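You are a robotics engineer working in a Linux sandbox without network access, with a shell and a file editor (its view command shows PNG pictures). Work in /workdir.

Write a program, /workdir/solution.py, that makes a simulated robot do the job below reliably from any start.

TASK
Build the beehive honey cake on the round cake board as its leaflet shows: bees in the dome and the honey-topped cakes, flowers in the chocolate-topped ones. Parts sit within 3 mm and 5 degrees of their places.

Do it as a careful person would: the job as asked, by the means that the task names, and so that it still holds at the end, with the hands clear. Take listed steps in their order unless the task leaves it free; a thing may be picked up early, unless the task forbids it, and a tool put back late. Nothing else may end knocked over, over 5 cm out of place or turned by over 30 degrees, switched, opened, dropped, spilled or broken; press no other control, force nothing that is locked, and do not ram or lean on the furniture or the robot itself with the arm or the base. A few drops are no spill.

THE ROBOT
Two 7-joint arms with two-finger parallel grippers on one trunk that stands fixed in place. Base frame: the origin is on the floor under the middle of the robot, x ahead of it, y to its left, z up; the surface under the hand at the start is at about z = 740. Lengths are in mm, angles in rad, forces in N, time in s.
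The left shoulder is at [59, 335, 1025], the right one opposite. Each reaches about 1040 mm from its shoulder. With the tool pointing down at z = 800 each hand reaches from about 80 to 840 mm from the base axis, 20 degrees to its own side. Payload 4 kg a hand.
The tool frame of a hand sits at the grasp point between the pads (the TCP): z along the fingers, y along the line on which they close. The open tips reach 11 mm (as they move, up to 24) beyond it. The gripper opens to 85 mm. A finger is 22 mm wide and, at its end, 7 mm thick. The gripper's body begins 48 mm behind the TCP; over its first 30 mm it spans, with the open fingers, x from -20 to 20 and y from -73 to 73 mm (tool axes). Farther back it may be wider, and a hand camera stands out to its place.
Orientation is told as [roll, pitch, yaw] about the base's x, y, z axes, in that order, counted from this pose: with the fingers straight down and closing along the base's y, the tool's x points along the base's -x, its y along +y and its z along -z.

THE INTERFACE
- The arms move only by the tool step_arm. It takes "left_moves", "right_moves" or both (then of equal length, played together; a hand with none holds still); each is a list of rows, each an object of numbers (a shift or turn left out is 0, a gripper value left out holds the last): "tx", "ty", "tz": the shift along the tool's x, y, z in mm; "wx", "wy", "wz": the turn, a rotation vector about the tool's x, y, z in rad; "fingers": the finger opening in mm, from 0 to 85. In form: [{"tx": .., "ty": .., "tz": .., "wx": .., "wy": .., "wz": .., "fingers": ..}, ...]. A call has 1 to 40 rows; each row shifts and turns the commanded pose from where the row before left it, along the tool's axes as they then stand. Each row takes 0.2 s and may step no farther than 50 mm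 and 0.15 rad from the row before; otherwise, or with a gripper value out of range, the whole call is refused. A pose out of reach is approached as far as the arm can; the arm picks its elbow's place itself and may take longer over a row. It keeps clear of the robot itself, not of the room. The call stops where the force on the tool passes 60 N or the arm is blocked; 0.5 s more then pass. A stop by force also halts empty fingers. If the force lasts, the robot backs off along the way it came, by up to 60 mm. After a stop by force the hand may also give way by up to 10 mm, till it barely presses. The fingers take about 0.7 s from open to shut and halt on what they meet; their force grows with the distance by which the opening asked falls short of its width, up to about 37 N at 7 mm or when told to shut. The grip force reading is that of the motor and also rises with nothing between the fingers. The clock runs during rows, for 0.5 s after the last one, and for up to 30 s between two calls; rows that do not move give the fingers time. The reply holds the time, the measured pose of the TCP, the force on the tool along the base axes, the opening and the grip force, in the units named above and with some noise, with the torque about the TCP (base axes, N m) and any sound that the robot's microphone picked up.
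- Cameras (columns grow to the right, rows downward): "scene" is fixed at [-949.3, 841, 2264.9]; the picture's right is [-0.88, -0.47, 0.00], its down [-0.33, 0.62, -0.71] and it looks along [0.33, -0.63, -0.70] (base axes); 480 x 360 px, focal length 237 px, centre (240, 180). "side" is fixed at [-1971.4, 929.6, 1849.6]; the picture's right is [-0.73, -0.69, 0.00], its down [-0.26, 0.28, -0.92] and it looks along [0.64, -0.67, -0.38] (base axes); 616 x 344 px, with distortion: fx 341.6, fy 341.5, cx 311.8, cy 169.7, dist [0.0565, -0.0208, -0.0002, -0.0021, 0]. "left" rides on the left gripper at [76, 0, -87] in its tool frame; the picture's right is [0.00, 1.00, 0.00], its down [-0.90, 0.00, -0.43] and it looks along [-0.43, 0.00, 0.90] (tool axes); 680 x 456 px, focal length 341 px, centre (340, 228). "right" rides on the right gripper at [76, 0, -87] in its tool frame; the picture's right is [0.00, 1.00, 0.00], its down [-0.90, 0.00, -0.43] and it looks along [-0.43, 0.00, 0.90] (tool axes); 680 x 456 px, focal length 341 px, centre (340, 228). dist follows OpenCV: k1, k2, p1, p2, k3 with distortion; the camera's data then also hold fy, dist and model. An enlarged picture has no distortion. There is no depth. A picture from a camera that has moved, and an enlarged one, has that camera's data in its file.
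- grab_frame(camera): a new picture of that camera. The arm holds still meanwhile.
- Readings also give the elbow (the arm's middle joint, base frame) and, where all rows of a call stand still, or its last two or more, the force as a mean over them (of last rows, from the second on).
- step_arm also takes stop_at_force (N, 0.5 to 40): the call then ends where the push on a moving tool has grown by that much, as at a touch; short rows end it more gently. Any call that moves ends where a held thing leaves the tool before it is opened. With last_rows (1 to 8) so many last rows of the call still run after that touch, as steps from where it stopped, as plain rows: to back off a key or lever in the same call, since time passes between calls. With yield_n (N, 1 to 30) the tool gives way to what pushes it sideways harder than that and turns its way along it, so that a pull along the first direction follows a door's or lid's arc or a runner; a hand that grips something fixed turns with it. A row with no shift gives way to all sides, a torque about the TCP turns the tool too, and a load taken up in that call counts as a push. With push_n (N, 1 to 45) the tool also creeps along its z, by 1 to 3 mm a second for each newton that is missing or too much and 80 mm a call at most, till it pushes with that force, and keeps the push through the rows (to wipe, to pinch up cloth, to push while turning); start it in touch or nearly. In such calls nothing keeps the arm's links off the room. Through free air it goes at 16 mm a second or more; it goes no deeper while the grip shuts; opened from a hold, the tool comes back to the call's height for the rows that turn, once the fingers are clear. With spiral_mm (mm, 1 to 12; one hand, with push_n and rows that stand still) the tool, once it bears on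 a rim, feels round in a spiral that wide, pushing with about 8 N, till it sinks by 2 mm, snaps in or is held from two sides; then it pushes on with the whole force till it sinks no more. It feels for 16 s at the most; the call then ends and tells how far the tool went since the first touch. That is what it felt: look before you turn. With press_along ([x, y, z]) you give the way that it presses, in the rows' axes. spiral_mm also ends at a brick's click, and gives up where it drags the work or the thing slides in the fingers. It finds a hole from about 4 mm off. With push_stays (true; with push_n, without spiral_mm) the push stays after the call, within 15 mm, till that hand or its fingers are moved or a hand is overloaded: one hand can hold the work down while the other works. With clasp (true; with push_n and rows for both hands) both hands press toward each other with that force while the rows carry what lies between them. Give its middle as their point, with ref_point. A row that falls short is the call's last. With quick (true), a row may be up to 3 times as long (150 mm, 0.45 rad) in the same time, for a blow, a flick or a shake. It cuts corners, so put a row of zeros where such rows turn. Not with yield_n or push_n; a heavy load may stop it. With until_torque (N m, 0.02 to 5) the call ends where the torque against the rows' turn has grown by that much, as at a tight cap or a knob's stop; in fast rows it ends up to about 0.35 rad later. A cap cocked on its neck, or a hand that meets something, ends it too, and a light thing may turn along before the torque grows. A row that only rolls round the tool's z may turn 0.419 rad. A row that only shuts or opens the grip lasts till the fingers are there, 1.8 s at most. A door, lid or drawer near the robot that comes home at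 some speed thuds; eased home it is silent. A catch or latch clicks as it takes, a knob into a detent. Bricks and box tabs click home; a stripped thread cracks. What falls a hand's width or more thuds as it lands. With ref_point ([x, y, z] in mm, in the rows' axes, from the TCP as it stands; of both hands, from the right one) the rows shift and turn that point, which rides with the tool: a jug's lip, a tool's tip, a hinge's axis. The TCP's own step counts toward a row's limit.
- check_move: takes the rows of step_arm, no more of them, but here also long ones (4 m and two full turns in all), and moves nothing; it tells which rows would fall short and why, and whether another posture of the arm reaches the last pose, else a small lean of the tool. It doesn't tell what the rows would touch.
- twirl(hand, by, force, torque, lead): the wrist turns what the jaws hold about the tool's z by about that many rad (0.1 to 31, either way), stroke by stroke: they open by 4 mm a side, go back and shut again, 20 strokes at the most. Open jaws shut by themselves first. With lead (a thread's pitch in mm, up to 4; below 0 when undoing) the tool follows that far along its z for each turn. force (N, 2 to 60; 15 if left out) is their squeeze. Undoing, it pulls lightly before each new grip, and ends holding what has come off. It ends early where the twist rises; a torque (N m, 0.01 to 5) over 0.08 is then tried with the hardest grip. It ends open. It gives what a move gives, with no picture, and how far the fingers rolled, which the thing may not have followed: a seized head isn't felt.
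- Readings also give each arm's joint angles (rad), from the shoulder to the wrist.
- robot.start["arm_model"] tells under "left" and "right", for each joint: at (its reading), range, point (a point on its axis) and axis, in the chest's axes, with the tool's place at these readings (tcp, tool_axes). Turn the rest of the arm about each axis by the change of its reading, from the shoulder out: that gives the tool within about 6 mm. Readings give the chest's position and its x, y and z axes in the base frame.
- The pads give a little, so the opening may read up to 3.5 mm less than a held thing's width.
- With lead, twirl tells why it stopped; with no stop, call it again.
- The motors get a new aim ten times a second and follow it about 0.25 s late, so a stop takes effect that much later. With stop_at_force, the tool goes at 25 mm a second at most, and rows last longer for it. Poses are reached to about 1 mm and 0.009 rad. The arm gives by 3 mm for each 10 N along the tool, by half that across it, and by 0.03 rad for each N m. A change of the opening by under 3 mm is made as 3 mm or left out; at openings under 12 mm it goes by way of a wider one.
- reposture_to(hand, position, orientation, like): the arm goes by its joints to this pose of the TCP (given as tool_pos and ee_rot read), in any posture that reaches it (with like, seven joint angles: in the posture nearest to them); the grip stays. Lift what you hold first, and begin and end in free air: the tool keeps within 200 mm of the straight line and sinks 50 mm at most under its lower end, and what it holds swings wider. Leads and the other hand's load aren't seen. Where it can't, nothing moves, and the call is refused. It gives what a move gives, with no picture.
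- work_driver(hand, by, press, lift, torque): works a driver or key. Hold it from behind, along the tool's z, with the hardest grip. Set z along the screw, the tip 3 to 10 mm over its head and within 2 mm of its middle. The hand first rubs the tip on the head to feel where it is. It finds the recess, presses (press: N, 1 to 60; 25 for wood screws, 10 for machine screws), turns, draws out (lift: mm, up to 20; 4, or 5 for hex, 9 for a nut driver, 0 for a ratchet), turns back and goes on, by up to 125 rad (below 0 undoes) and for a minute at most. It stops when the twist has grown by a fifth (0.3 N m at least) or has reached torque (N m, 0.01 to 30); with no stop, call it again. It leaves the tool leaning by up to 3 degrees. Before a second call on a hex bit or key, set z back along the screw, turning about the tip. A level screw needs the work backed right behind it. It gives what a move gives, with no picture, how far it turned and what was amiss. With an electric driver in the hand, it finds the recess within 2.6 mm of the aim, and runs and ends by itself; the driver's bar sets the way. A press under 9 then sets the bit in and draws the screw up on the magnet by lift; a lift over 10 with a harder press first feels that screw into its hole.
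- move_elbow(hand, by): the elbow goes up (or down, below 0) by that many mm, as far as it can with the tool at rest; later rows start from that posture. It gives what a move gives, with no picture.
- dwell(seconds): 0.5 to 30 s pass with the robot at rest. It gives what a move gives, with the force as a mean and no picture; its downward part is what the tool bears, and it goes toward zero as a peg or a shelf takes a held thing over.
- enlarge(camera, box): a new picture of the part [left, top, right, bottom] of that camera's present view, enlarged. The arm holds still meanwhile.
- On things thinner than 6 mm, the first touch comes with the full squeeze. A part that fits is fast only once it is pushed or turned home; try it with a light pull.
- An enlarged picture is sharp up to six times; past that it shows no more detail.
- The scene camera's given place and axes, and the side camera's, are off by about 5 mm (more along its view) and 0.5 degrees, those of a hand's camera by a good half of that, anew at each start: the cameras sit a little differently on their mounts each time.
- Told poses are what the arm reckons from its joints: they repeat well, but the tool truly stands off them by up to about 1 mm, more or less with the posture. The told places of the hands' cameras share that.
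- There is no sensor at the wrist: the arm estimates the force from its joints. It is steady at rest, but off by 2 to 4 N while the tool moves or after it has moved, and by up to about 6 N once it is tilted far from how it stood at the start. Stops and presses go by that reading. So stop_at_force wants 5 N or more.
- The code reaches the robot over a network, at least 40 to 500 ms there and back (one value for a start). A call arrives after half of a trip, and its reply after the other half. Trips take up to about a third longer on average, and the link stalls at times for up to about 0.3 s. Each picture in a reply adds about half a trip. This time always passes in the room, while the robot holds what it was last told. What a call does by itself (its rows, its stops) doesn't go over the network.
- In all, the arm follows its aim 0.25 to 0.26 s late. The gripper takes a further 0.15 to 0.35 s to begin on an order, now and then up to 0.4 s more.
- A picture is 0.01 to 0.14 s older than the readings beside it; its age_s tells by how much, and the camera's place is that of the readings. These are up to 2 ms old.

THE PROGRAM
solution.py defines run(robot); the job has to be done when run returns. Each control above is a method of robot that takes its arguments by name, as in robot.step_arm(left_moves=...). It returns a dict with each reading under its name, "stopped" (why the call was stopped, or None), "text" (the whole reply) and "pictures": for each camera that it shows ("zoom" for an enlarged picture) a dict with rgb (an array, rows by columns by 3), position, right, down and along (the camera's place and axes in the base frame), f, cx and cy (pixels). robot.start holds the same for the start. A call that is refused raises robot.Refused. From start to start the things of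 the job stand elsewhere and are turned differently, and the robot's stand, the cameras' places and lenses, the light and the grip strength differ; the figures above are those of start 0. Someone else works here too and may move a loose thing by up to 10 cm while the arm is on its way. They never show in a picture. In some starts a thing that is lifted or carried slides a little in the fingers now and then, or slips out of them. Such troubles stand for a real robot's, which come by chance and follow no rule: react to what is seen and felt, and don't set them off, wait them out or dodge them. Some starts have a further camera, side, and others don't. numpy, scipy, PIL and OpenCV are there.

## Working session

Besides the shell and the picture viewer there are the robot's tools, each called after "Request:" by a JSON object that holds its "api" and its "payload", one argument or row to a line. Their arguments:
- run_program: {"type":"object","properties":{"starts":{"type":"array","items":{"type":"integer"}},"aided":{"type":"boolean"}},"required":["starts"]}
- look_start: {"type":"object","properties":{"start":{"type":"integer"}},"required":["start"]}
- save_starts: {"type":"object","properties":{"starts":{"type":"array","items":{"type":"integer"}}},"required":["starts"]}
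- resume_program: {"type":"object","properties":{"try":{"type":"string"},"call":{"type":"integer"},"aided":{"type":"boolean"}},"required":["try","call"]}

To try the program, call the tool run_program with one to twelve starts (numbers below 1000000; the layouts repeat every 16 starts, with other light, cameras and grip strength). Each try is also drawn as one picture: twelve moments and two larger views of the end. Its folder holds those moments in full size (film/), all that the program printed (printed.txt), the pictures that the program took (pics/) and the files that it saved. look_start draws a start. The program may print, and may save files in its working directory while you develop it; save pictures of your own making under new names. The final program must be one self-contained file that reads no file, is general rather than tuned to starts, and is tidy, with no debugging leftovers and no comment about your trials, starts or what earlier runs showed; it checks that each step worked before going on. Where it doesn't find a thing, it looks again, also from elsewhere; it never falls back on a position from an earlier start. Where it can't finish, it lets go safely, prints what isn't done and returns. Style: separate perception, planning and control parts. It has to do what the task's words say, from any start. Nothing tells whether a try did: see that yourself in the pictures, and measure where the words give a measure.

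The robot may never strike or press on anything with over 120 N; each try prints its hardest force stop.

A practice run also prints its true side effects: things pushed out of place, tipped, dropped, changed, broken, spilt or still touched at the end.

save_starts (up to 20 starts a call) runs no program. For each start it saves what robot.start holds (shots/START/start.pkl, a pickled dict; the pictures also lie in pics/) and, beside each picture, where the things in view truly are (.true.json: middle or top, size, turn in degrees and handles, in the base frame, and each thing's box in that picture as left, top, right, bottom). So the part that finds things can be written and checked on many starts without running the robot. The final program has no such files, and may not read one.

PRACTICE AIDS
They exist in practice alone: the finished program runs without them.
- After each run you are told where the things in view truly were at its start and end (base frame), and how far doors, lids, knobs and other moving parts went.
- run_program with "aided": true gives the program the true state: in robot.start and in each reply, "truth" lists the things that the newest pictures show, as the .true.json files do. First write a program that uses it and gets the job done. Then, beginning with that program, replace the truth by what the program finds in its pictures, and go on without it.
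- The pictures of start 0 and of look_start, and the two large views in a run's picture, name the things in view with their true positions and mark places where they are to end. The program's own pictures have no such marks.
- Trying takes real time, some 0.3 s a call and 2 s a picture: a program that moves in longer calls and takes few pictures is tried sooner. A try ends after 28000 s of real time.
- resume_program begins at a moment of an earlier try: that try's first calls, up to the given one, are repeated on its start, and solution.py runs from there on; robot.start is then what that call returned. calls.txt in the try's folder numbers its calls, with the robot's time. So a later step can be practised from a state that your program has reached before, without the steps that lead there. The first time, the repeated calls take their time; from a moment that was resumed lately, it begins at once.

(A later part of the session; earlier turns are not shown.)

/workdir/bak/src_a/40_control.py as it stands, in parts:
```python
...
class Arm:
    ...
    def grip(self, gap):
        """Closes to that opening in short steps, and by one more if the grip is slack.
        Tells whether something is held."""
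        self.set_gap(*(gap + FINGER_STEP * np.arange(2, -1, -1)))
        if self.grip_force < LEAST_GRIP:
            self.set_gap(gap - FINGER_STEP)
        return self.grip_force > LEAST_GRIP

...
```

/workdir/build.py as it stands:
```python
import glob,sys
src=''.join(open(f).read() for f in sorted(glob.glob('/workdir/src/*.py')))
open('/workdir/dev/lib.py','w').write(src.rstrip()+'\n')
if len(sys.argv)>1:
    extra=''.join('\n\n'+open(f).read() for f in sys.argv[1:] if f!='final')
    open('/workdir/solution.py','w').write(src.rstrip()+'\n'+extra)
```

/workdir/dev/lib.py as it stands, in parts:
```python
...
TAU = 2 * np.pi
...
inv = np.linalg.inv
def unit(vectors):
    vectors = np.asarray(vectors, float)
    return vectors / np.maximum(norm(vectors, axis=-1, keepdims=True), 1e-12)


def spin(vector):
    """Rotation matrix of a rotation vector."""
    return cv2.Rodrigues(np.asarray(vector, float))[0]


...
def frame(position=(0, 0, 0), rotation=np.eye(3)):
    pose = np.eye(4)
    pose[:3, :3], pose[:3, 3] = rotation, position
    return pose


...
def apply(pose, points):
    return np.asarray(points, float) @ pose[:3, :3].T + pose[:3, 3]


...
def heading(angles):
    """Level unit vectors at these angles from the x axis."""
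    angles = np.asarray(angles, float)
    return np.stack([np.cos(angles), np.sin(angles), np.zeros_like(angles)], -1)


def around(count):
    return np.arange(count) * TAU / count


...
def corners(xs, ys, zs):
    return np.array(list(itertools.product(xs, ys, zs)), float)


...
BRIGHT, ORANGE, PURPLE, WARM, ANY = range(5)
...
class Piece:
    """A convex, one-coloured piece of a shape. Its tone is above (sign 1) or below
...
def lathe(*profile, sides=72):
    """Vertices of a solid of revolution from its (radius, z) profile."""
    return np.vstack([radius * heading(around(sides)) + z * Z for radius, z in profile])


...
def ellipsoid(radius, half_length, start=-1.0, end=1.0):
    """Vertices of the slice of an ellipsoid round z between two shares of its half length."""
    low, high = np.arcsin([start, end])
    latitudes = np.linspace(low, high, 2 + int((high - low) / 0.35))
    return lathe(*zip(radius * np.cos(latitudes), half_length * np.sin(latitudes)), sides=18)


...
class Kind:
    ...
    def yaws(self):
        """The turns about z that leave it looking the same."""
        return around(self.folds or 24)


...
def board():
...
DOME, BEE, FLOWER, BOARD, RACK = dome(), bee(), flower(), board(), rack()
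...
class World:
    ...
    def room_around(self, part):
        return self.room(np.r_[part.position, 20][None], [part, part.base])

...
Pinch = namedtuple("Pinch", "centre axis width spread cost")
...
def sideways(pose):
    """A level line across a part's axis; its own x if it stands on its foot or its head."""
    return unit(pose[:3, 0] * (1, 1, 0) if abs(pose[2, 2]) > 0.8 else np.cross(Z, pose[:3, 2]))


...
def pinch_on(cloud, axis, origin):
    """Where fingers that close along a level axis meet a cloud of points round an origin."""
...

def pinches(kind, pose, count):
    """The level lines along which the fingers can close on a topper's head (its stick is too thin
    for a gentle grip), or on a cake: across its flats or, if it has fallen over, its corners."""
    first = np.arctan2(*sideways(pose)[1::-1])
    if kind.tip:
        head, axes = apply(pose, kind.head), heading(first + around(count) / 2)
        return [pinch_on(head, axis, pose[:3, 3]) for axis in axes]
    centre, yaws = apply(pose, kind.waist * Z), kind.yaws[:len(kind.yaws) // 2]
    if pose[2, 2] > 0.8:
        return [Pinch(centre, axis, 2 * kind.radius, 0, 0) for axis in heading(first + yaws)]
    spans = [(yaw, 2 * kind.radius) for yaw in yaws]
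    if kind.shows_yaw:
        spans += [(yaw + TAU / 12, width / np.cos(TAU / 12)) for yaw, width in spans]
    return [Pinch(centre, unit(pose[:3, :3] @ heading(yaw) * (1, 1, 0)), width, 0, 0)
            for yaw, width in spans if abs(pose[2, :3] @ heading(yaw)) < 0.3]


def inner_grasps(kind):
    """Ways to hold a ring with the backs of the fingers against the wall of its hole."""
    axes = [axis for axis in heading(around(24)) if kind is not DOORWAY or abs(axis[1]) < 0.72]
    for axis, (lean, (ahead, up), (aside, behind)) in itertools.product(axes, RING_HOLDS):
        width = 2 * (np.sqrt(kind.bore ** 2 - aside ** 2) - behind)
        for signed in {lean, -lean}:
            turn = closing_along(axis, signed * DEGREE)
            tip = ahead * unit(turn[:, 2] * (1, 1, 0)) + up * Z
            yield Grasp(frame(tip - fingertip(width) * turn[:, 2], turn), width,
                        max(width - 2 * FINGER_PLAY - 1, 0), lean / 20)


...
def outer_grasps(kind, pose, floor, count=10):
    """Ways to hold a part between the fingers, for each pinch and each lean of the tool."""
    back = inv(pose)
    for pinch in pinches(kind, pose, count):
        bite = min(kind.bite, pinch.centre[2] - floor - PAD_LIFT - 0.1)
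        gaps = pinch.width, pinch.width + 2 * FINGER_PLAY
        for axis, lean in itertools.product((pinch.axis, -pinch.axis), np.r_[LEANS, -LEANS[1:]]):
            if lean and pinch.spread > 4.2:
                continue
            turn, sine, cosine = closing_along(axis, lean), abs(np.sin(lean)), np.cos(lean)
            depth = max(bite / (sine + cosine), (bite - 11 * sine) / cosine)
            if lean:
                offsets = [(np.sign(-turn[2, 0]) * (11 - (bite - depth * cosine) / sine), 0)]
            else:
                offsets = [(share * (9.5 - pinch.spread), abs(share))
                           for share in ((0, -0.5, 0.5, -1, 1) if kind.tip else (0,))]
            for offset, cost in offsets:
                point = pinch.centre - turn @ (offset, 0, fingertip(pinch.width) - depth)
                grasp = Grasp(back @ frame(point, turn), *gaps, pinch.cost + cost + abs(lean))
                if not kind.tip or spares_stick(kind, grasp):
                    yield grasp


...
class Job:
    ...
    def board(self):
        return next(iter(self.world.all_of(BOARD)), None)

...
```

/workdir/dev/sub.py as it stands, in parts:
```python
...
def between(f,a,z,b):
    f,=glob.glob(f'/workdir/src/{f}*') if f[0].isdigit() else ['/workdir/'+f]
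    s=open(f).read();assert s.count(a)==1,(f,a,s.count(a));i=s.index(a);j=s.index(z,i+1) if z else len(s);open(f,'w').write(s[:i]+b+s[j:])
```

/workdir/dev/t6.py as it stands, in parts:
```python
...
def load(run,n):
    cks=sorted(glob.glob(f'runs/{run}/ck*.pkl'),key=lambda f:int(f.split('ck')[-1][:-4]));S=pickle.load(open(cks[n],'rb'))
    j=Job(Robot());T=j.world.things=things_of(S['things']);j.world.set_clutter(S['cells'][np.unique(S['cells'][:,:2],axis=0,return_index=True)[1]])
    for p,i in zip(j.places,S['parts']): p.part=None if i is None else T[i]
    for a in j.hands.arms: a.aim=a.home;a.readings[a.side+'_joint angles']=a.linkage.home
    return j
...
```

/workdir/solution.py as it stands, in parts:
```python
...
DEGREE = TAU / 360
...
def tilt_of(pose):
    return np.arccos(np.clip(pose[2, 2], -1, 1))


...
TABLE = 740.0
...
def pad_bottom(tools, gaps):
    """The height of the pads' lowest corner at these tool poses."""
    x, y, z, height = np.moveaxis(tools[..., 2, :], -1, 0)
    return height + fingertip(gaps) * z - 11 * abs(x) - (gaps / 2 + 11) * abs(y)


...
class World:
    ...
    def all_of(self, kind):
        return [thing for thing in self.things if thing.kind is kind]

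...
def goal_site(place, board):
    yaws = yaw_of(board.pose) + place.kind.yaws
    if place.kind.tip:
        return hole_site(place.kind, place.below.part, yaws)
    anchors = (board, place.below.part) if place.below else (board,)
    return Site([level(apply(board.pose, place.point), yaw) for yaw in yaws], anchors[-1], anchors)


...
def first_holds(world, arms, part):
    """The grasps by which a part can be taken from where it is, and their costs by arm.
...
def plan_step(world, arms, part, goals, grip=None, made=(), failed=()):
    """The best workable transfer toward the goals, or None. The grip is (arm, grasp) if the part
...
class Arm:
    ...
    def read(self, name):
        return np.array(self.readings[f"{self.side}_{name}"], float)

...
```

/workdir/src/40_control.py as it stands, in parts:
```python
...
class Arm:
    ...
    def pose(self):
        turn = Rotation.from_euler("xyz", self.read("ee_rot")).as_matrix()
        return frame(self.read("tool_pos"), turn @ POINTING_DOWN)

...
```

```bash
cd /workdir && cat src/10_kit.py
```

```text
# ======================================================================================
# The kit: shapes of the parts, the board, the rack and the hand
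# ======================================================================================

TABLE = 740.0
BOARD_HEIGHT, POCKET_CIRCLE, POCKET_DEPTH = 26, 91, 6
RACK_HEIGHT, RACK_HOLES = 24, np.outer(np.arange(-3, 4), 45 * X)
STICK_RADIUS = 2.0

# Tones of a picture in which outlines are sought; ANY stands for a step of any colour.
BRIGHT, ORANGE, PURPLE, WARM, ANY = range(5)

Outline = namedtuple("Outline", "points tangents falling tones")


class Piece:
    """A convex, one-coloured piece of a shape. Its tone is above (sign 1) or below
    (sign -1) that of what surrounds it. It is drawn where the sine of the eye's elevation is in
    the range given; a flat piece from above. Pieces that blend show no outline between them."""

    def __init__(self, vertices, tone=None, sign=1, samples=40, blends=False, drawn_from=None):
        self.vertices, self.tone, self.sign, self.samples = vertices, tone, sign, samples
        self.centre, self.blends = vertices.mean(0), blends
        self.flat = np.ptp(vertices[:, 2]) < 1e-6
        self.drawn_from = drawn_from or (0.3 if self.flat else -1, 1)
        if not self.flat:
            self.faces = np.unique(ConvexHull(vertices).equations.round(4), axis=0)

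    def is_drawn_from(self, eye):
        return self.drawn_from[0] <= unit(eye - self.centre)[2] <= self.drawn_from[1]

    def outline(self, eye):
        along = unit(self.centre - eye)
        across = unit(np.cross(along, np.eye(3)[np.argmin(abs(along))]))
        rays = self.vertices - eye
        image = rays @ np.c_[across, np.cross(along, across)] / (rays @ along)[:, None]
        hull = cv2.convexHull(np.float32(1000 * image), returnPoints=False).ravel()
        loop = np.r_[hull, hull[0]]
        run = np.r_[0, np.cumsum(norm(np.diff(image[loop], axis=0), axis=1))]
        at = np.interp((np.arange(self.samples) + 0.5) / self.samples * run[-1],
                       run, np.arange(len(loop)))
        first, second = (self.vertices[loop[at.astype(int) + i]] for i in (0, 1))
        points = first + (at % 1)[:, None] * (second - first)
        return Outline(points, unit(second - first), self.sign * unit(points - self.centre),
                       np.full(self.samples, self.tone))

    def hides(self, points, eye):
        """Which of the points have this piece between them and the eye."""
        start = points @ self.faces[:, :3].T + self.faces[:, 3] + 0.15
        slope = self.faces[:, :3] @ eye + self.faces[:, 3] + 0.15 - start
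        crossing = -start / np.where(slope == 0, 1e-9, slope)
        enter = np.where(slope < 0, crossing, 0).max(1)
        leave = np.where(slope >= 0, crossing, 1).min(1)
        return np.maximum(enter, 0) < np.minimum(leave, 1)


class Shape:
    WAYS = unit(np.vstack([Z, -Z, *(heading(around(24)) + rise * Z
                                    for rise in (-1.7, -0.6, 0, 0.6, 1.7))]))

    def __init__(self, *pieces):
        self.pieces = pieces
        self.cloud = cloud = np.vstack([piece.vertices for piece in pieces])
        self.reach = norm(cloud, axis=1).max()
        self.extents = (self.WAYS @ cloud.T).max(1)
        self.hull = Piece(cloud[np.unique(np.argmax(self.WAYS @ cloud.T, axis=1))])
        self.squash = np.eye(4)

    def pinched(self, tool, share):
        """The shape as a hand at that pose in its frame narrows it, to that share of its width."""
        shape = copy.copy(self)
        shape.squash = tool @ np.diag([1, share, 1, 1]) @ inv(tool)
        return shape

    def distance(self, pose, points):
        """How far points lie outside the shape's hull."""
        return (apply(inv(pose), points) @ self.WAYS.T - self.extents).max(-1)

    def outline(self, pose, eye):
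        """The outlines seen from the eye, in the base frame."""
        pose = pose @ self.squash
        eye = apply(inv(pose), eye)
        drawn = [piece for piece in self.pieces if piece.tone is not None]
        points, tangents, falling, tones = map(
            np.concatenate, zip(*(piece.outline(eye) for piece in drawn)))
        counts = [piece.samples for piece in drawn]
        owners = np.repeat([-1 if piece.flat else self.pieces.index(piece) for piece in drawn],
                           counts)
        seen = np.repeat([piece.is_drawn_from(eye) for piece in drawn], counts)
        beyond = points + np.repeat([[piece.blends] for piece in drawn], counts, 0) * (points - eye)
        for index, piece in enumerate(self.pieces):
            others = seen & (owners >= 0) & (owners != index)
            if not piece.flat and others.any():
                seen[others] = ~piece.hides((beyond if piece.blends else points)[others], eye)
        turn = pose[:3, :3].T
        return Outline(apply(pose, points[seen]), tangents[seen] @ turn, falling[seen] @ turn,
                       tones[seen])


def lathe(*profile, sides=72):
    """Vertices of a solid of revolution from its (radius, z) profile."""
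    return np.vstack([radius * heading(around(sides)) + z * Z for radius, z in profile])


def hexagon(*profile):
    """Vertices of a six-sided solid with flats facing x, from its (apothem, z) profile."""
    return np.vstack([apothem / np.cos(TAU / 12) * heading(around(6) + TAU / 12) + z * Z
                      for apothem, z in profile])


def ellipsoid(radius, half_length, start=-1.0, end=1.0):
    """Vertices of the slice of an ellipsoid round z between two shares of its half length."""
    low, high = np.arcsin([start, end])
    latitudes = np.linspace(low, high, 2 + int((high - low) / 0.35))
    return lathe(*zip(radius * np.cos(latitudes), half_length * np.sin(latitudes)), sides=18)


def rests(height, yaws=(0.0,), lie=np.eye(3)):
    """Poses in which a thing rests on a surface, with its origin at that height."""
    return [frame(height * Z, spin(yaw * Z) @ lie) for yaw in yaws]


@dataclass(eq=False)
class Kind:
    """A sort of thing. Cakes have their origin under their middle, toppers in their head,
    the board and the rack in the middle of their top."""
    name: str
    shape: Shape
    radius: float
    height: float            # of the top over the origin
    cue: Piece               # its rough outline from above, as it rests on a surface
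    rests: list
    count: int = 1
    folds: int = 0           # its symmetry about z; 0 if it is round
    bore: float = 0.0        # radius of a ring's hole
    tip: float = 0.0         # depth of a topper's point under the origin
    seat: float = 0.0        # height of a topper's origin over the mouth of its hole
    waist: float = 0.0       # height at which a cake is gripped
    bite: float = 5.5        # how far the pads reach below the point that they grip
    squeeze: float = 2.4     # how far under its width the fingers close at first

    @property
    def middle(self):
        return (0 if self.tip else self.height / 2) * Z

    @property
    def head(self):
        """The vertices of a topper, less its stick."""
        return np.vstack([piece.vertices for piece in self.shape.pieces[:-1]])

    @property
    def held_inside(self):
        """Whether it is a ring too wide for the fingers to span."""
        return self.radius > 40

    @property
    def tumbles(self):
        """Whether it is a cake small enough to fall on its side or its head."""
        return not (self.tip or self.held_inside)

    @property
    def shows_yaw(self):
        """Whether its outline tells how it is turned."""
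        return bool(self.folds and not self.bore)

    @property
    def yaws(self):
        """The turns about z that leave it looking the same."""
        return around(self.folds or 24)


def deviation(kind, pose, wanted):
    """How far (mm) and by what angle a part's pose is off another, given its symmetry."""
    local = inv(wanted) @ pose
    twist = wrap(yaw_of(local), TAU / kind.folds) if kind.folds else 0.0
    return norm(apply(local, kind.middle) - kind.middle), np.hypot(tilt_of(local), twist)


def within(limits, kind, pose, wanted):
    return np.less(deviation(kind, pose, wanted), limits).all()


def upended(kind, pose):
    """The pose of a cake with its top and its bottom exchanged."""
    return pose @ frame(kind.height * Z, spin(TAU / 2 * Y))


def layer(name, radius, bore=0.0, folds=0):
    pieces = [Piece(lathe((radius - 1.05, 14.35), (radius - 2.4, 16)), BRIGHT, samples=60),
              Piece(lathe((radius - 1, 0), (radius, 2), (radius, 12.5), sides=24), ORANGE,
                    samples=60, drawn_from=(-1, 0.3))]
    if bore:
        pieces += [Piece(lathe((bore - 0.12, 15.8)), BRIGHT, -1, 60),
                   Piece(lathe((bore, 0)), ORANGE, -1, 40, drawn_from=(-1, -0.3))]
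    return Kind(name, Shape(*pieces), radius, 16, Piece(lathe((radius - 1, 15)), BRIGHT, 1, 120),
                rests(0), folds=folds, bore=bore, waist=8, squeeze=2.4 if bore else 3.2)


def dome():
    arc = np.linspace(0, 1.32, 9)
    skin = lathe((19.3, 0), (20, 2), *zip(20 * np.cos(arc), 8 + 14.15 * np.sin(arc)), sides=48)
    shape = Shape(Piece(skin, ANY, samples=60), Piece(lathe((4.15, 21.7)), BRIGHT, -1, 16),
                  Piece(lathe((2.73, 20.1)), BRIGHT, -1, 16))
    return Kind("dome", shape, 20, 22, Piece(lathe((20.5, 10)), ORANGE, 1, 60), rests(0),
                waist=5.5, bite=3.5, squeeze=2.6)


def comb(name, tone):
    shape = Shape(Piece(hexagon((21.66, 29), (21.66, 30.65), (20.35, 32)), tone, samples=72),
                  Piece(hexagon((21.6, 0), (21.6, 28)), ANY, samples=48, blends=True),
                  Piece(hexagon((3.95, 31.8)), BRIGHT, -1, 18))
    return Kind(name, shape, 22, 32, Piece(lathe((23, 30)), tone, 1, 60),
                rests(0, around(36)[:6]), count=3, folds=6, waist=19, bite=10)


def stick(top, tip):
    profile = (STICK_RADIUS, top), (STICK_RADIUS, 1.5 - tip), (0.8, -tip)
    return Piece(lathe(*profile, sides=16), ANY, samples=44)


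def bee():
    lengthwise = spin(TAU / 4 * Y).T
    borders = np.array([-11.45, -9.3, -7.6, -2.93, -0.4, 2.26, 4.7, 8.83, 11.45]) / 11.45
    pieces = [Piece(ellipsoid(6.92, 11.45, start, end) @ lengthwise,
                    *((BRIGHT, -1) if i % 2 else (ORANGE, 1)), samples=14)
              for i, (start, end) in enumerate(zip(borders, borders[1:]))]
    wing = apply(frame((-1.75, 3.65, 8.1), spin(-0.254 * Z) @ spin(0.27 * Y) @ spin(0.574 * X)),
                 ellipsoid(1, 1) * (6.12, 3.33, 0.7))
    pieces += [Piece(wing * (1, side, 1), ANY, samples=36) for side in (1, -1)]
    lying = [pose for side in (1, -1) for pose in rests(7, around(16), spin(side * TAU / 4 * X))]
    return Kind("sugar bee", Shape(*pieces, stick(-6, 23.8)), 11.5, 10.5,
                Piece(lathe((8.5, 8)), ORANGE), lying + rests(24, around(12)),
                count=4, folds=1, tip=24, seat=6, squeeze=0.1)


def flower():
    petal = apply(frame(6.82 * X, spin(-0.2 * Y)), ellipsoid(1, 1) * (5.12, 4.54, 2.44))
    pieces = [Piece(petal @ spin(yaw * Z), ANY, samples=26, blends=True) for yaw in around(5)]
    pieces += [Piece(ellipsoid(3.52, 2.35) + 1.93 * Z, ORANGE, samples=20),
               Piece(lathe((7.7, -1.5), (7.7, -8.66), (5, -10.5), sides=24), ANY, samples=36)]
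    lying = [pose for roll in (0, TAU / 10)
             for pose in rests(10, around(16), spin(72 * DEGREE * Y) @ spin(roll * Z))]
    return Kind("sugar flower", Shape(*pieces, stick(-10, 27.7)), 11.2, 4,
                Piece(lathe((10, 27.5)), PURPLE), rests(27.7, around(20)[:4]) + lying,
                count=3, folds=5, tip=27.7, seat=10, bite=6.5, squeeze=0.35)


def board():
    rim = lathe((125.1, -BOARD_HEIGHT), (126.1, -24), (126.1, -1), (125.1, 0), sides=120)
    shape = Shape(Piece(rim, WARM, samples=90), Piece(lathe((60.2, -0.6)), BRIGHT, -1, 72),
                  *(Piece(hexagon((23.3, -1.2)) + POCKET_CIRCLE * way, BRIGHT, -1, 36)
                    for way in heading(around(6))))
    return Kind("board", shape, 126, 0, Piece(lathe((128, 20)), WARM, 1, 160),
                rests(BOARD_HEIGHT, np.arange(-120, -60, 3) * DEGREE), folds=6)


def rack():
    sides = (-155, 155), (-19, 19)
    shape = Shape(Piece(corners(*sides, (0,)), ORANGE, samples=90),
                  Piece(corners(*sides, (-RACK_HEIGHT, 0))),
                  *(Piece(lathe((2.4, 0), sides=16) + hole, BRIGHT, -1, 12) for hole in RACK_HOLES))
    return Kind("rack", shape, 155, 0, Piece(corners(*sides, (RACK_HEIGHT,)), ORANGE, 1, 160),
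                rests(RACK_HEIGHT, np.arange(-4, 5) * DEGREE), folds=2)


DOORWAY = layer("doorway layer", 58, 30, folds=1)
LAYERS = [DOORWAY, layer("widest plain layer", 55, 27), layer("wide layer", 50, 23),
          layer("medium layer", 44, 19), layer("narrow layer", 37, 14), layer("solid layer", 29)]
HONEY, CHOCOLATE = comb("honey-topped cake", ORANGE), comb("chocolate-topped cake", PURPLE)
DOME, BEE, FLOWER, BOARD, RACK = dome(), bee(), flower(), board(), rack()
PARTS = [*LAYERS, HONEY, CHOCOLATE, DOME, BEE, FLOWER]
KINDS = [BOARD, RACK, *PARTS]


@dataclass(eq=False)
class Thing:
    kind: Kind
    pose: np.ndarray
    base: "Thing" = None     # what it was put on or into; None on the table
    studied: bool = False    # whether its doorway was seen since it last moved
    lost: bool = False       # whether it has to be searched for

    @property
    def position(self):
        return self.pose[:3, 3]

    @property
    def hull(self):
        return apply(self.pose, self.kind.shape.hull.vertices)

    @property
    def footprint(self):
        """Points close together all round each of its pieces, as seen from above."""
        clouds = [apply(self.pose, piece.vertices) for piece in self.kind.shape.pieces]
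        loops = [cloud[cv2.convexHull(np.float32(cloud[:, :2]), returnPoints=False).ravel()]
                 for cloud in clouds]
        return np.vstack([np.vstack(np.linspace(loop, np.roll(loop, 1, 0), 24)) for loop in loops])

    @property
    def top(self):
        return apply(self.pose, self.kind.height * Z)

    @property
    def floor(self):
        """The height of what it rests on."""
        return TABLE if self.base is None else self.base.top[2]

    @property
    def in_hole(self):
        """Whether it is a topper that sits in the hole of a cake."""
        return bool(self.kind.tip and self.base and tilt_of(self.pose) < 0.2
                    and norm(self.position - self.base.top - self.kind.seat * Z) < 4)

    def hides(self, points, eye):
        back = inv(self.pose)
        return self.kind.shape.hull.hides(apply(back, points), apply(back, eye))

    def disown(self, points):
        """Those of the measured points that are too far off to lie on it."""
        return points[self.kind.shape.distance(self.pose, points) > 14]


@dataclass(eq=False)
class Place:
    """Where the leaflet wants a part, in the board's frame, and the part chosen for it."""
    kind: Kind
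    point: np.ndarray
    below: "Place" = None
    part: Thing = None


def leaflet():
    """All places in the leaflet's order: the hive from the bottom up, the honey-topped cakes,
    the chocolate-topped ones, the bees and the flowers. All parts are turned like the board."""
    def atop(place, kind):
        return Place(kind, place.point + (place.kind.height + kind.seat) * Z, place)

    hive = [Place(DOORWAY, -POCKET_DEPTH * Z)]
    for kind in (*LAYERS[1:], DOME):
        hive.append(atop(hive[-1], kind))
    honeys, chocolates = ([Place(kind, POCKET_CIRCLE * heading(angle * DEGREE) - POCKET_DEPTH * Z)
                           for angle in angles]
                          for kind, angles in ((HONEY, (120, 0, 240)), (CHOCOLATE, (60, 180, 300))))
    return [*hive, *honeys, *chocolates, *(atop(cake, BEE) for cake in (hive[-1], *honeys)),
            *(atop(cake, FLOWER) for cake in chocolates)]
```

```bash
cd /workdir && cat src/44_hands.py; cat dev/t6.py; cat dev/y8.py; cat dev/y9.py
```

```text
class Hands:
    """Both arms in the world that they know. One works while the other rests at its side."""

    def __init__(self, robot):
        readings = dict(robot.start)
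        self.arms = [Arm(robot, side, readings) for side in ("right", "left")]
        self.world = World()
        self.active = self.arms[0]
        self.load = self.grasp = None        # what the active arm holds, and how
        self.way_out = None                  # the height at which it is clear of the parts again

    def travel(self, arm, goal, gap=None):
        """Goes to a pose by a free way. The fingers close before it, or open after it."""
        if arm is not self.active:
            self.park()
            self.active = arm
        if gap is not None and gap < arm.gap - 1:
            arm.set_gap(gap)
        balls = laden_balls(self.load.kind, self.grasp) if self.load else hand_balls(arm.gap)
        found = route(self.world, arm.linkage, arm.joints, arm.aim, goal, balls, [self.load])
        if not found:
            raise Mishap("the arm has no free way")
        arm.follow(found[0])
        if gap is not None and gap > arm.gap + 1:
            arm.set_gap(gap)

    def park(self):
        arm = self.active
        if not arm.at_home:
            try:
                self.travel(arm, arm.home)
            except Mishap:
                back = unit(arm.home[:3, 3] - arm.aim[:3, 3]) * (100, 100, 0)
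                arm.move(shifted(arm.aim, back + (arm.home[2, 3] - arm.aim[2, 3]) * Z))
        arm.go_home()

    def back_off(self):
        """Comes straight up from among the parts."""
        arm = self.active
        if self.way_out is not None and self.way_out > arm.aim[2, 3] + 8:
            arm.rise(self.way_out - arm.aim[2, 3])
        self.way_out = None

    def go_and_look(self, target, eyes, points=None, margin=12.0):
        """A view of the target from one of the eyes, the earlier ones preferred."""
        options = [(cost + (arm is not self.active), tool, arm) for arm in self.arms
                   for cost, tool in viewpoints(self.world, arm, target, eyes)]
        for _, tool, arm in sorted(options, key=lambda option: option[0]):
            if route(self.world, arm.linkage, arm.joints, arm.aim, tool, hand_balls(arm.gap)):
                self.travel(arm, tool)
                return arm.look(points, margin)
        if not options or self.active.at_home:
            raise Mishap("there is no place to look from")
        self.park()
        return self.go_and_look(target, eyes, points, margin)

    def measure(self, view, thing, earlier=()):
        """Brings a thing's pose up to date from a view. Tells whether the view shows it."""
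        fit = track(view, thing, self.world.things, earlier)
        if fit:
            self.world.correct(thing, fit.pose)
        return fit is not None

    def take(self, part, step):
        """Comes down on the part, looking twice on the way, grips it and lifts it."""
        arm, grasp, planned = step.arm, step.grasp, part.pose
        tool, views = planned @ grasp.tool, []
        self.travel(arm, shifted(tool, HOVER * Z), grasp.loose)
        self.way_out = arm.aim[2, 3]
        clear = part.hull[:, 2].max() + 6 - pad_bottom(tool, grasp.width)
        for _ in range(2):
            view = arm.look(part.hull, 16)
            if not self.measure(view, part, views):
                raise Lost(part)
            views.append(view.screened(part, self.world.things))
            shift, turn = part.position - planned[:3, 3], spin_vector(part.pose @ inv(planned))
            if norm(shift) > 8 or norm(turn) > 0.3:
                raise Mishap("it lies otherwise than it seemed")
            tool = frame(planned[:3, 3] + shift * (1, 1, 0),
                         spin(turn * Z) @ planned[:3, :3]) @ grasp.tool
            arm.align(shifted(tool, clear * Z), 1.5 if len(views) == 1 else 0.8)
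        arm.lower_to(tool[2, 3])
        close = arm.pinch if part.kind.tip else arm.cradle
        if part.kind.held_inside:
            arm.spread(grasp.width)
        elif not close(grasp.width - part.kind.squeeze):
            arm.set_gap(grasp.loose)
            raise Lost(part)
        held = inv(arm.pose) @ part.pose
        held[1, 3] = (inv(tool) @ part.pose)[1, 3]
        self.load, self.grasp = part, grasp._replace(tool=inv(held))
        part.base, part.studied = None, False
        self.back_off()
        if part.kind.held_inside or not arm.pinching:
            self.check_load(arm.look(self.load_hull()))

    def load_hull(self):
        return apply(self.active.pose @ inv(self.grasp.tool), self.load.kind.shape.hull.vertices)

    def check_load(self, view):
        """Measures how the part sits in the fingers, where it may have slid. A topper that is
        not felt has to be plainly seen."""
        part, felt = self.load, self.active.pinching
        fit = track_held(view, part.kind, inv(self.grasp.tool))
        if not fit or part.kind.tip and not felt and fit.quality < SURE:
            if felt or part.kind.held_inside:
                self.lay_down()
            else:
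                self.let_go()
            raise Lost(part)
        part.pose, self.grasp = view.tool @ fit.pose, self.grasp._replace(tool=inv(fit.pose))

    def has_missed(self, cake):
        """Whether the topper that was lowered into the cake has been pushed back in the fingers."""
        kind, held = self.load.kind, inv(self.grasp.tool)
        view = self.active.look(self.load_hull()).changed(screens=[cake])
        fit = track_held(view, kind, held)
        if not (fit and within((4, 20 * DEGREE), kind, fit.pose, held)):
            return True
        meant, reached = (cake.top[2] - apply(view.tool @ pose, -kind.tip * Z)[2]
                          for pose in (held, fit.pose))
        return reached < 0.85 * meant

    def let_go(self):
        self.load.pose, self.load = self.active.pose @ inv(self.grasp.tool), None
        self.active.set_gap(self.grasp.loose)

    def line_up(self, step):
        """Sets the held part just over its site, looking at both twice; the second time, little
        may show of what it is measured from. Gives the pose in which it is to rest."""
        arm, kind, pose, things = self.active, self.load.kind, step.pose, self.world.things
        views, anchors, hold = [], step.site.anchors, self.grasp.tool
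        planned = {anchor: anchor.pose for anchor in anchors}
        for play in (1.5, 0.5):
            view = arm.look(np.vstack([self.load_hull(), *(anchor.hull for anchor in anchors)]), 8)
            self.check_load(view)
            if norm(spin_vector(inv(hold) @ self.grasp.tool)) > 10 * DEGREE:
                raise Mishap("it has turned in the fingers")
            anchor = next((anchor for anchor in anchors if self.measure(view, anchor, views)), None)
            if anchor:
                views.append(view.screened(anchor, map(copy.copy, self.world.besides(anchor))))
                anchors, moved = [anchor], anchor.pose @ inv(planned[anchor])
                turn = spin(yaw_of(moved) * (anchor.kind is BOARD) * Z)
                pose = frame(apply(moved, step.pose[:3, 3]), turn @ step.pose[:3, :3])
            elif anchors:
                if not views or fit_in_place(view, anchors[0], things).quality < POSSIBLE:
                    raise Lost(anchors[0])
            for layer in step.site.anchors[1:]:
                if has_shifted(view, layer, things, 1.5 + play):
                    raise Lost(layer)
            clear = max(kind.tip - kind.seat, POCKET_DEPTH) + 4
            arm.align(shifted(pose @ self.grasp.tool, clear * Z), play)
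        return pose

    def put(self, step, limits):
        """Brings the held part over its site, lowers it and lets go, unless its stick has missed
        the hole. It then has to be seen there, within the limits."""
        arm, part, site = self.active, self.load, step.site
        self.travel(arm, shifted(letting_go(site, step.pose, self.grasp), HOVER * Z))
        self.way_out = arm.aim[2, 3]
        pose = self.line_up(step)
        arm.lower_to(letting_go(site, pose, self.grasp)[2, 3])
        if part.kind.tip and site.base and self.has_missed(site.base):
            self.back_off()
            self.lay_down()
            raise Mishap("its stick has missed the hole")
        self.let_go()
        part.pose, part.base = pose, site.base
        self.back_off()
        view = arm.look(part.hull, 16)
        if (not self.measure(view, part) or not within(limits, part.kind, part.pose, pose)
                or shows_underside(view, part.kind, part.pose)):
            raise Lost(part)

    def lay_down(self):
        """Lays the held part on a free spot of the table, however it sits in the fingers."""
        def awkwardness(hover):
            hand = placed([shifted(hover, -HOVER * Z)], hand_balls(self.grasp.loose))
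            return self.world.room(hand, [part])[0] < 5, arm.linkage.strain(hover)

        arm, part, hull = self.active, self.load, self.load_hull()
        lowest = min(hull[:, 2].min(), pad_bottom(arm.pose, arm.gap)) - PAD_LIFT
        hovers = [shifted(arm.aim, spot - (*hull.mean(0)[:2], lowest - HOVER))
                  for spot in self.world.free_spots(part, 10)]
        down = arm.aim[2, 3] + TABLE - lowest
        for hover in sorted(hovers, key=awkwardness):
            with suppress(Mishap):
                self.travel(arm, hover)
                break
        self.way_out, part.lost = arm.aim[2, 3], True
        for _ in range(2):
            with suppress(Mishap):
                arm.lower_to(down)
                break
        self.let_go()
        self.back_off()


from dev.ev import *
class Robot:
    start=pickle.load(open('shots/0/start.pkl','rb'))
    def grab_frame(s,camera): return dict(pictures=s.start['pictures'])
def load(run,n):
    cks=sorted(glob.glob(f'runs/{run}/ck*.pkl'),key=lambda f:int(f.split('ck')[-1][:-4]));S=pickle.load(open(cks[n],'rb'))
    j=Job(Robot());T=j.world.things=things_of(S['things']);j.world.set_clutter(S['cells'][np.unique(S['cells'][:,:2],axis=0,return_index=True)[1]])
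    for p,i in zip(j.places,S['parts']): p.part=None if i is None else T[i]
    for a in j.hands.arms: a.aim=a.home;a.readings[a.side+'_joint angles']=a.linkage.home
    return j
if __name__=='__main__':
  for run in ('062_start234','063_start410'):
    j=load(run,0);W=j.world
    t=min(W.all_of(CHOCOLATE),key=lambda t:flat_distance(t.position,(810,-232)));t.pose=level((807,-150,740),61*DEGREE);W.set_clutter(t.disown(W.tops))
    near=W.tops[(abs(W.tops[:,0]-850)<130)&(abs(W.tops[:,1]+160)<62)];print(run,len(near))
    for y in range(-216,-96,12): print(y,' '.join('%4s'%next((int(p[2]-740) for p in near if abs(p[0]-x)<=6 and abs(p[1]-y)<=6),'.') for x in range(732,984,12)))
    G,C=first_holds(W,j.hands.arms,t);print(len(G),'grasps')
    for g,c in zip(G,C.T):
        T=t.pose@g.tool;print('  axis %.0f z'%np.degrees(np.arctan2(T[1,1],T[0,1])),T[:3,2],c)
    t0=time.time();s=plan_step(W,j.hands.arms,t,[goal_site(j.places[12],j.board)]);print(s and (s.arm.side,s.cost),time.time()-t0)
# can a moved part be taken? python3 -m dev.y8 half n
from dev.t6 import *
from collections import Counter
runs={}
for d in sorted(glob.glob('runs/06[2-8]*/')):
    cks=glob.glob(d+'ck*.pkl');n=int(d.split('start')[1][:-1])
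    if len(cks)>20 and min(int(f.split('ck')[-1][:-4]) for f in cks)>60: runs[n%16]=d.split('/')[1]
def cases(n,half):
    for lay,run in sorted(runs.items()):
        if lay%2!=half: continue
        j=load(run,0);W=j.world;rng=np.random.default_rng(lay);home={t:t.pose for t in W.things};all_=W.things
        for t in [t for t in all_ if t.kind in PARTS]:
            for it in range(n):
                for _ in range(200):
                    t.pose=shifted(home[t],rng.uniform(30,100)*heading(rng.uniform(0,7)));t.pose=frame(t.position,spin(rng.uniform(-.3,.3)*Z)@t.pose[:3,:3])
                    P=t.footprint[::5]
                    if t.position[0]>290 and W.room(np.c_[P,np.zeros(len(P))],[t])>3: break
                W.things=[o for o in all_ if o is t or o.kind not in PARTS]
                yield lay,j,t
                W.things=all_
            t.pose=home[t]
if __name__=='__main__':
    C=Counter();bad=[]
    for lay,j,t in cases(int(sys.argv[2]),int(sys.argv[1])):
        if t.kind.tip: continue
        W=j.world;C[t.kind.name[:6],'n']+=1
        if not first_holds(W,j.hands.arms,t)[0]:
            tops,things=W.tops,W.things;W.set_clutter([]);W.things=[t];far=not first_holds(W,j.hands.arms,t)[0];W.set_clutter(tops);W.things=things
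            C[t.kind.name[:6],'far' if far else 'cramped']+=1;bad.append((runs[lay],KINDS.index(t.kind),t.pose,far))
    print(sorted(runs),sorted(C.items()));pickle.dump(bad,open(f'dev/bad{sys.argv[1]}.pkl','wb'))
from dev.t6 import *
from collections import Counter
bad=pickle.load(open('dev/bad0.pkl','rb'))+pickle.load(open('dev/bad1.pkl','rb'))
bad.append(('063_start410',KINDS.index(CHOCOLATE),level((807,-150,740),61*DEGREE),False))
J={};_p=lib.pinches
def corners_(kind,pose,count):
    first=np.arctan2(*sideways(pose)[1::-1]);return [Pinch(apply(pose,kind.waist*Z),a,2*kind.radius/np.cos(TAU/12),0,0) for a in heading(first+kind.yaws[:3]+TAU/12)] if kind.folds==6 else []
def ok(W,arms,t,G): return bool(G) and np.isfinite(efforts(W,arms,t,Site([t.pose]),G)[0]).any()
C=Counter()
for run,k,pose,far in bad:
    if run not in J:
        j=J[run]=load(run,0);j.world.things=[o for o in j.world.things if o.kind not in PARTS];j.base=list(j.world.things)
    j=J[run];W=j.world;kind=KINDS[k];t=Thing(kind,pose);W.things=j.base+[t];A=j.hands.arms
    G=list(grasps_of(kind,pose,TABLE));lib.pinches=corners_;Gc=list(outer_grasps(kind,pose,TABLE));lib.pinches=_p
    tight=lambda G:[g._replace(loose=g.width+4.5) for g in G]
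    high=lambda G,h=7:[g._replace(tool=shifted(g.tool,h*Z)) for g in G] if kind.folds==6 else []
    back=lambda G,d:[g._replace(tool=shifted(g.tool,s*d*np.cross(Z,g.tool[:3,1]))) for g in G for s in (1,-1)]
    R=dict(corner=ok(W,A,t,Gc),tight=ok(W,A,t,tight(G)),high=ok(W,A,t,high(G)),off=ok(W,A,t,back(G,5)),th=ok(W,A,t,tight(G+high(G))),cth=ok(W,A,t,tight(G+Gc+high(G+Gc))))
    lib.CELL=-3;R['thin']=ok(W,A,t,G);R['thin+cth']=ok(W,A,t,tight(G+Gc+high(G+Gc)));lib.CELL=12.
    P=t.footprint[::5]
    print(run[4:],kind.name[:6],pose[:2,3].round(),'far' if far else 'room %.0f'%W.room(np.c_[P,np.zeros(len(P))],[t]),[n for n in R if R[n]])
    for n in R: C[far,n]+=int(R[n])
    C[far,'n']+=1
print(sorted(C.items()))
```

```bash
cd /workdir && export OMP_NUM_THREADS=1 && cat > dev/e_d.py <<'EOF'
from dev.sub import *
between('34_','def pinches(','def inner_grasps','''def lies_on_petals(kind, pose):
    return kind is FLOWER and pose[2, 2] < -0.9


def pinches(kind, pose, count):
    """The level lines along which the fingers can close on a topper's head (its stick is too thin
    for a gentle grip), or on a cake: across its flats or, less well if it stands, its corners."""
    if kind.tip:
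        head = apply(pose, CALYX if lies_on_petals(kind, pose) else kind.head)
        axes = heading(np.arctan2(*sideways(pose)[1::-1]) + around(count) / 2)
        return [pinch_on(head, axis, pose[:3, 3]) for axis in axes]
    centre, stands = apply(pose, kind.waist * Z), pose[2, 2] > 0.8
    spans = [(yaw, 2 * kind.radius, 0) for yaw in kind.yaws[:len(kind.yaws) // 2]]
    if kind.shows_yaw:
        spans += [(yaw + TAU / 12, width / np.cos(TAU / 12), 8 * stands) for yaw, width, _ in spans]
    return [Pinch(centre, unit(pose[:3, :3] @ heading(yaw) * (1, 1, 0)), width, 0, cost)
            for yaw, width, cost in spans if stands or abs(pose[2, :3] @ heading(yaw)) < 0.3]


''')
sub('34_','''    """Ways to hold a part between the fingers, for each pinch and each lean of the tool."""
    back = inv(pose)
''','''    """Ways to hold a part between the fingers, for each pinch and each lean of the tool.
    A flower that lies on its petals is taken above them, as they are too low for a sure grip."""
    back = inv(pose)
    if lies_on_petals(kind, pose):
        floor = apply(pose, PETALS)[:, 2].max() - 0.9
''')
sub('10_','''def flower():
    petal = apply(frame(6.82 * X, spin(-0.2 * Y)), ellipsoid(1, 1) * (5.12, 4.54, 2.44))
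    pieces = [Piece(petal @ spin(yaw * Z), ANY, samples=26, blends=True) for yaw in around(5)]
    pieces += [Piece(ellipsoid(3.52, 2.35) + 1.93 * Z, ORANGE, samples=20),
               Piece(lathe((7.7, -1.5), (7.7, -8.66), (5, -10.5), sides=24), ANY, samples=36)]
''','''PETAL = apply(frame(6.82 * X, spin(-0.2 * Y)), ellipsoid(1, 1) * (5.12, 4.54, 2.44))
PETALS = np.array([PETAL @ spin(yaw * Z) for yaw in around(5)])
CALYX = lathe((7.7, -1.5), (7.7, -8.66), (5, -10.5), sides=24)


def flower():
    pieces = [Piece(petal, ANY, samples=26, blends=True) for petal in PETALS]
    pieces += [Piece(ellipsoid(3.52, 2.35) + 1.93 * Z, ORANGE, samples=20),
               Piece(CALYX, ANY, samples=36)]
''')
sub('34_','floor = apply(pose, PETALS)[:, 2].max() - 0.9','floor = apply(pose, np.vstack(PETALS))[:, 2].max() - 0.9')
EOF
PYTHONPATH=. python3 dev/e_d.py && python3 build.py && awk 'length>100{print FILENAME": "FNR}' src/*; cat src/40_control.py | sed -n 75,166p; python3 -m dev.t6 2>&1 | grep -v "^-" | tail -30
```

```text
        for pose in poses:
            step, self.aim = inv(self.aim) @ pose, pose
            rows.append(dict(zip(("tx", "ty", "tz", "wx", "wy", "wz"),
                                 map(float, (*step[:3, 3], *spin_vector(step))))))
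        rows += [{}, {}]
        for first in range(0, len(rows), 40):
            self.call("step_arm", **{f"{self.side}_moves": rows[first:first + 40]}, **options)
        self.aim = shifted(self.aim, self.offset(self.aim) / 2)

    def offset(self, goal):
        """How the fingertips stand off their place at that pose."""
        return apply(self.pose, fingertip(0) * Z) - apply(goal, fingertip(0) * Z)

    def move(self, goal, stride=12.0):
        self.follow(glide(self.aim, goal, stride))

    def align(self, goal, within):
        """Creeps up to a pose nearby until the fingertips are that close to it sideways."""
        for _ in range(3):
            if (norm(self.offset(goal)[:2]) > within or abs(self.offset(goal)[2]) > 2
                    or norm(spin_vector(inv(goal) @ self.aim)) > 0.01):
                self.move(goal)

    def lower_to(self, z):
        """Goes straight down, the last stretch slowly, and stops at any touch."""
        goal = shifted(self.aim, (z - self.aim[2, 3]) * Z)
        near = shifted(goal, min(6, self.aim[2, 3] - z) * Z)
        self.follow(glide(self.aim, near, 3.5) + glide(near, goal, 2.1), stop_at_force=TOUCH)

    def rise(self, height):
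        near = shifted(self.aim, 8 * Z)
        self.follow(glide(self.aim, near, 4.1) + glide(near, shifted(self.aim, height * Z), 15))

    def set_gap(self, *gaps):
        """Goes through these openings, and to the last one again if the call is cut short."""
        rows = [{"fingers": float(np.clip(gap, 0, FULL_GAP))} for gap in gaps]
        for asked in (rows, rows[-1:]):
            with suppress(Mishap):
                return self.call("step_arm", **{f"{self.side}_moves": asked})

    def spread(self, width):
        """Opens in short steps, so as to meet the wall of a hole gently, and presses on it."""
        self.set_gap(*(width + SPREAD - LAST_STEPS))

    def pinch(self, gap):
        """Closes on a hard thing, in short steps, to that opening and then farther until the
        grip is safe. Tells whether something is held."""
        for farther in np.arange(0, 3.1, 0.3):
            self.set_gap(*(gap - farther + LAST_STEPS))
            if self.read("grip_force") > SAFE_GRIP:
                break
        return self.pinching

    def cradle(self, gap):
        """Like pinch, for a soft thing. Jaws that are held up short of the opening asked press
        hard, so each try starts clear of the thing and closes in one step."""
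        for farther in (0, 0, 0.6, 1.3, 2.1, 3.1):
            self.set_gap(gap + LAST_STEPS[0], gap - farther)
            if SAFE_GRIP < self.steady_grip() < SOFT_GRIP:
                break
        return self.pinching

    def steady_grip(self):
        """The grip force once two readings in a row agree."""
        forces = []
        while len(forces) < 2 or len(forces) < 5 and np.ptp(forces[-2:]) > 1.2:
            with suppress(Mishap):
                self.call("step_arm", **{f"{self.side}_moves": [{}]})
            forces.append(self.read("grip_force"))
        return np.mean(forces[-2:])

    def go_home(self):
        """Goes by the joints to the resting posture; the hand has to be in free air."""
        if abs(self.joints - self.linkage.home).max() > 0.3 or not self.at_home:
            angles = Rotation.from_matrix(self.home[:3, :3] @ POINTING_DOWN).as_euler("xyz")
            self.call("reposture_to", hand=self.side, position=self.home[:3, 3].tolist(),
                      orientation=angles.tolist(), like=self.linkage.home.tolist())
            self.aim = self.home

    def look(self, points=None, margin=12.0):
        """A new view: the whole picture, or the part that shows these points."""
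        if points is None:
            picture = self.robot.grab_frame(camera=self.side)["pictures"][self.side]
        else:
            box = self.camera.box_around(self.pose, points, margin)
            picture = self.robot.enlarge(camera=self.side, box=box)["pictures"]["zoom"]
        return View(picture, self.camera, self.pose, self.gap)

    def look_at_pads(self):
        return [self.look(apply(self.pose, pad.vertices), 5) for pad in pad_shape(self.gap).pieces]


15 grasps
  axis -59 z [ 0.38  0.23 -0.9 ] [4.15  inf]
  axis -59 z [ 0.49  0.3  -0.82] [4.03  inf]
  axis -59 z [ 0.64  0.38 -0.67] [4.4 inf]
  axis 121 z [ 0.49  0.3  -0.82] [5.13  inf]
  axis 121 z [ 0.38  0.23 -0.9 ] [5.77  inf]
  axis -29 z [ 0.28  0.5  -0.82] [0.34  inf]
  axis -29 z [ 0.32  0.59 -0.74] [0.34  inf]
  axis -29 z [ 0.21  0.38 -0.9 ] [0.68  inf]
  axis -29 z [ 0.36  0.65 -0.67] [0.34  inf]
  axis -29 z [ 0.4   0.72 -0.57] [0.46  inf]
  axis 151 z [ 0.21  0.38 -0.9 ] [1.04  inf]
  axis 151 z [ 0.28  0.5  -0.82] [0.95  inf]
  axis 151 z [ 0.32  0.59 -0.74] [1.09  inf]
  axis -29 z [ 0.43  0.77 -0.47] [0.76  inf]
  axis 151 z [ 0.36  0.65 -0.67] [2.37  inf]
('right', np.float64(4.797241278189514)) 0.08164548873901367
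063_start410 30
10 grasps
  axis -29 z [ 0.28  0.5  -0.82] [0.93  inf]
  axis -29 z [ 0.36  0.65 -0.67] [0.72  inf]
  axis -29 z [ 0.32  0.59 -0.74] [0.83  inf]
  axis -29 z [ 0.4   0.72 -0.57] [0.69  inf]
  axis -29 z [ 0.21  0.38 -0.9 ] [1.54  inf]
  axis -29 z [ 0.43  0.77 -0.47] [0.93  inf]
  axis 151 z [ 0.21  0.38 -0.9 ] [1.67  inf]
  axis 151 z [ 0.28  0.5  -0.82] [1.54  inf]
  axis 151 z [ 0.32  0.59 -0.74] [1.58  inf]
  axis 151 z [ 0.36  0.65 -0.67] [2.39  inf]
('right', np.float64(9.811481154523602)) 0.36342906951904297
```

```bash
cd /workdir && export OMP_NUM_THREADS=1 && cat > dev/y10.py <<'EOF'
from dev.t6 import *
j=load('063_start410',-1);W=j.world;A=j.hands.arms
print([(t.kind.name[:6],t.base is not None) for t in W.things])
pl=j.places[-1];t=pl.part or W.all_of(FLOWER)[0];t.base=None
if pl.below.part is None: print('no cake')
for spot,tilt in [((640,-62),180),((520,-200),172),((700,-20),165),((450,100),158)]:
    R=spin(tilt*DEGREE*Y)@spin(.4*Z);t.pose=frame((*spot,TABLE-(FLOWER.shape.cloud@R[2]).min()),R)
    t0=time.time();G,C=first_holds(W,A,t);s=plan_step(W,A,t,[goal_site(pl,j.board)])
    T=t.pose@s.grasp.tool
    print(spot,tilt,len(G),s.arm.side,'cost %.1f w %.1f'%(s.cost,s.grasp.width),'z',T[:3,2].round(2),'padbottom %.1f'%(pad_bottom(T,s.grasp.width)-TABLE),'-> tilt %.0f'%np.degrees(tilt_of(s.pose)),s.site.base,'%.1fs'%(time.time()-t0))
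EOF
python3 -m dev.y10; python3 build.py final && cp solution.py bak/solution_q.py && rm -rf bak/src_q && cp -r src bak/src_q && python3 -c "import ast;ast.parse(open('solution.py').read())" && wc -l solution.py && grep -n "say(\|pickle\|open(" solution.py | head
```

```text
[('rack', False), ('doorwa', True), ('widest', True), ('wide l', True), ('medium', True), ('board', False), ('solid ', True), ('narrow', True), ('chocol', True), ('sugar ', True), ('dome', True), ('sugar ', True), ('honey-', True), ('sugar ', True), ('honey-', True), ('honey-', True), ('sugar ', True), ('sugar ', True), ('sugar ', True), ('chocol', True), ('sugar ', True), ('chocol', True)]
(640, -62) 180 219 right cost 12.0 w 15.4 z [-0. -0. -1.] padbottom 7.5 -> tilt 180 None 3.9s
(520, -200) 172 20 right cost 16.7 w 15.3 z [-0.  0. -1.] padbottom 8.2 -> tilt 172 None 4.5s
(700, -20) 165 148 right cost 14.6 w 15.6 z [ 0.26 -0.03 -0.97] padbottom 9.5 -> tilt 165 None 3.4s
2440 solution.py
Traceback (most recent call last):
  File "<frozen runpy>", line 203, in _run_module_as_main
  File "<frozen runpy>", line 88, in _run_code
  File "/workdir/dev/y10.py", line 9, in <module>
    T=t.pose@s.grasp.tool
             ^^^^^^^
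AttributeError: 'NoneType' object has no attribute 'grasp'
```

```bash
cd /workdir && export OMP_NUM_THREADS=1 && cat > dev/y10.py <<'EOF'
from dev.t6 import *
j=load('063_start410',-1);W=j.world;A=j.hands.arms;print('board',j.board.position)
pl=j.places[-1];t=pl.part or W.all_of(FLOWER)[0];t.base=None
new=lib.lies_on_petals
rng=np.random.default_rng(int(sys.argv[1]))
for it in range(4):
    while True:
        spot=rng.uniform((400,-350),(780,350));tilt=rng.choice([180,180,172,163])
        R=spin(rng.uniform(0,7)*Z)@spin(tilt*DEGREE*Y)@spin(rng.uniform(0,7)*Z);t.pose=frame((*spot,TABLE-(FLOWER.shape.cloud@R[2]).min()),R)
        if W.room_around(t)>5: break
    for name,f in (('new',new),('old',lambda k,p:False)):
        lib.lies_on_petals=f
        t0=time.time();s=plan_step(W,A,t,[goal_site(pl,j.board)])
        if not s: print(name,spot.round(),tilt,'none');continue
        T=t.pose@s.grasp.tool
        print(name,spot.round(),tilt,s.arm.side,'cost %.1f w %.1f'%(s.cost,s.grasp.width),'z',T[:3,2].round(2),'padbottom %.1f'%(pad_bottom(T,s.grasp.width)-TABLE),'-> tilt %.0f'%np.degrees(tilt_of(s.pose)),'%.1fs'%(time.time()-t0))
EOF
nproc; for i in 1 2; do python3 -m dev.y10 $i > /tmp/y10_$i.txt 2>&1 & done; wait; cat /tmp/y10_*.txt
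```

```text
1
board [586.09 105.22 766.  ]
new [594. 315.] 180 left cost 12.1 w 15.4 z [-0. -0. -1.] padbottom 7.5 -> tilt 180 4.0s
old [594. 315.] 180 left cost 12.6 w 22.2 z [-0. -0. -1.] padbottom 1.5 -> tilt 180 4.0s
new [410. 177.] 163 left cost 11.2 w 16.5 z [-0.03 -0.67 -0.74] padbottom 10.0 -> tilt 85 3.0s
old [410. 177.] 163 left cost 11.9 w 21.9 z [-0.03 -0.67 -0.74] padbottom 1.5 -> tilt 85 3.5s
new [415.  20.] 163 left cost 12.8 w 15.8 z [-0.53 -0.4  -0.74] padbottom 9.9 -> tilt 80 3.3s
old [415.  20.] 163 right cost 12.4 w 22.2 z [-0.35 -0.27 -0.9 ] padbottom 1.5 -> tilt 80 3.6s
new [ 579. -158.] 163 right cost 13.9 w 15.6 z [-0.  0. -1.] padbottom 9.9 -> tilt 163 3.2s
old [ 579. -158.] 163 right cost 11.0 w 22.2 z [-0.43 -0.1  -0.9 ] padbottom 1.5 -> tilt 80 3.5s
board [586.09 105.22 766.  ]
new [ 677. -218.] 163 right cost 13.2 w 15.4 z [ 0. -0. -1.] padbottom 9.8 -> tilt 163 3.0s
old [ 677. -218.] 163 right cost 13.3 w 22.1 z [ 0. -0. -1.] padbottom 1.5 -> tilt 163 3.3s
new [ 549. -219.] 180 right cost 11.5 w 15.4 z [ 0.27 -0.51 -0.82] padbottom 7.5 -> tilt 97 4.0s
old [ 549. -219.] 180 right cost 12.1 w 22.2 z [ 0.27 -0.51 -0.82] padbottom 1.5 -> tilt 97 3.9s
new [ 664. -275.] 180 right cost 12.7 w 15.4 z [ 0.  0. -1.] padbottom 7.5 -> tilt 180 4.0s
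old [ 664. -275.] 180 right cost 13.2 w 22.2 z [ 0.  0. -1.] padbottom 1.5 -> tilt 180 4.0s
new [658. 244.] 180 right cost 11.4 w 15.4 z [ 0.57  0.05 -0.82] padbottom 7.5 -> tilt 97 4.0s
old [658. 244.] 180 left cost 13.0 w 22.2 z [ 0.  0. -1.] padbottom 1.5 -> tilt 180 4.0s
```

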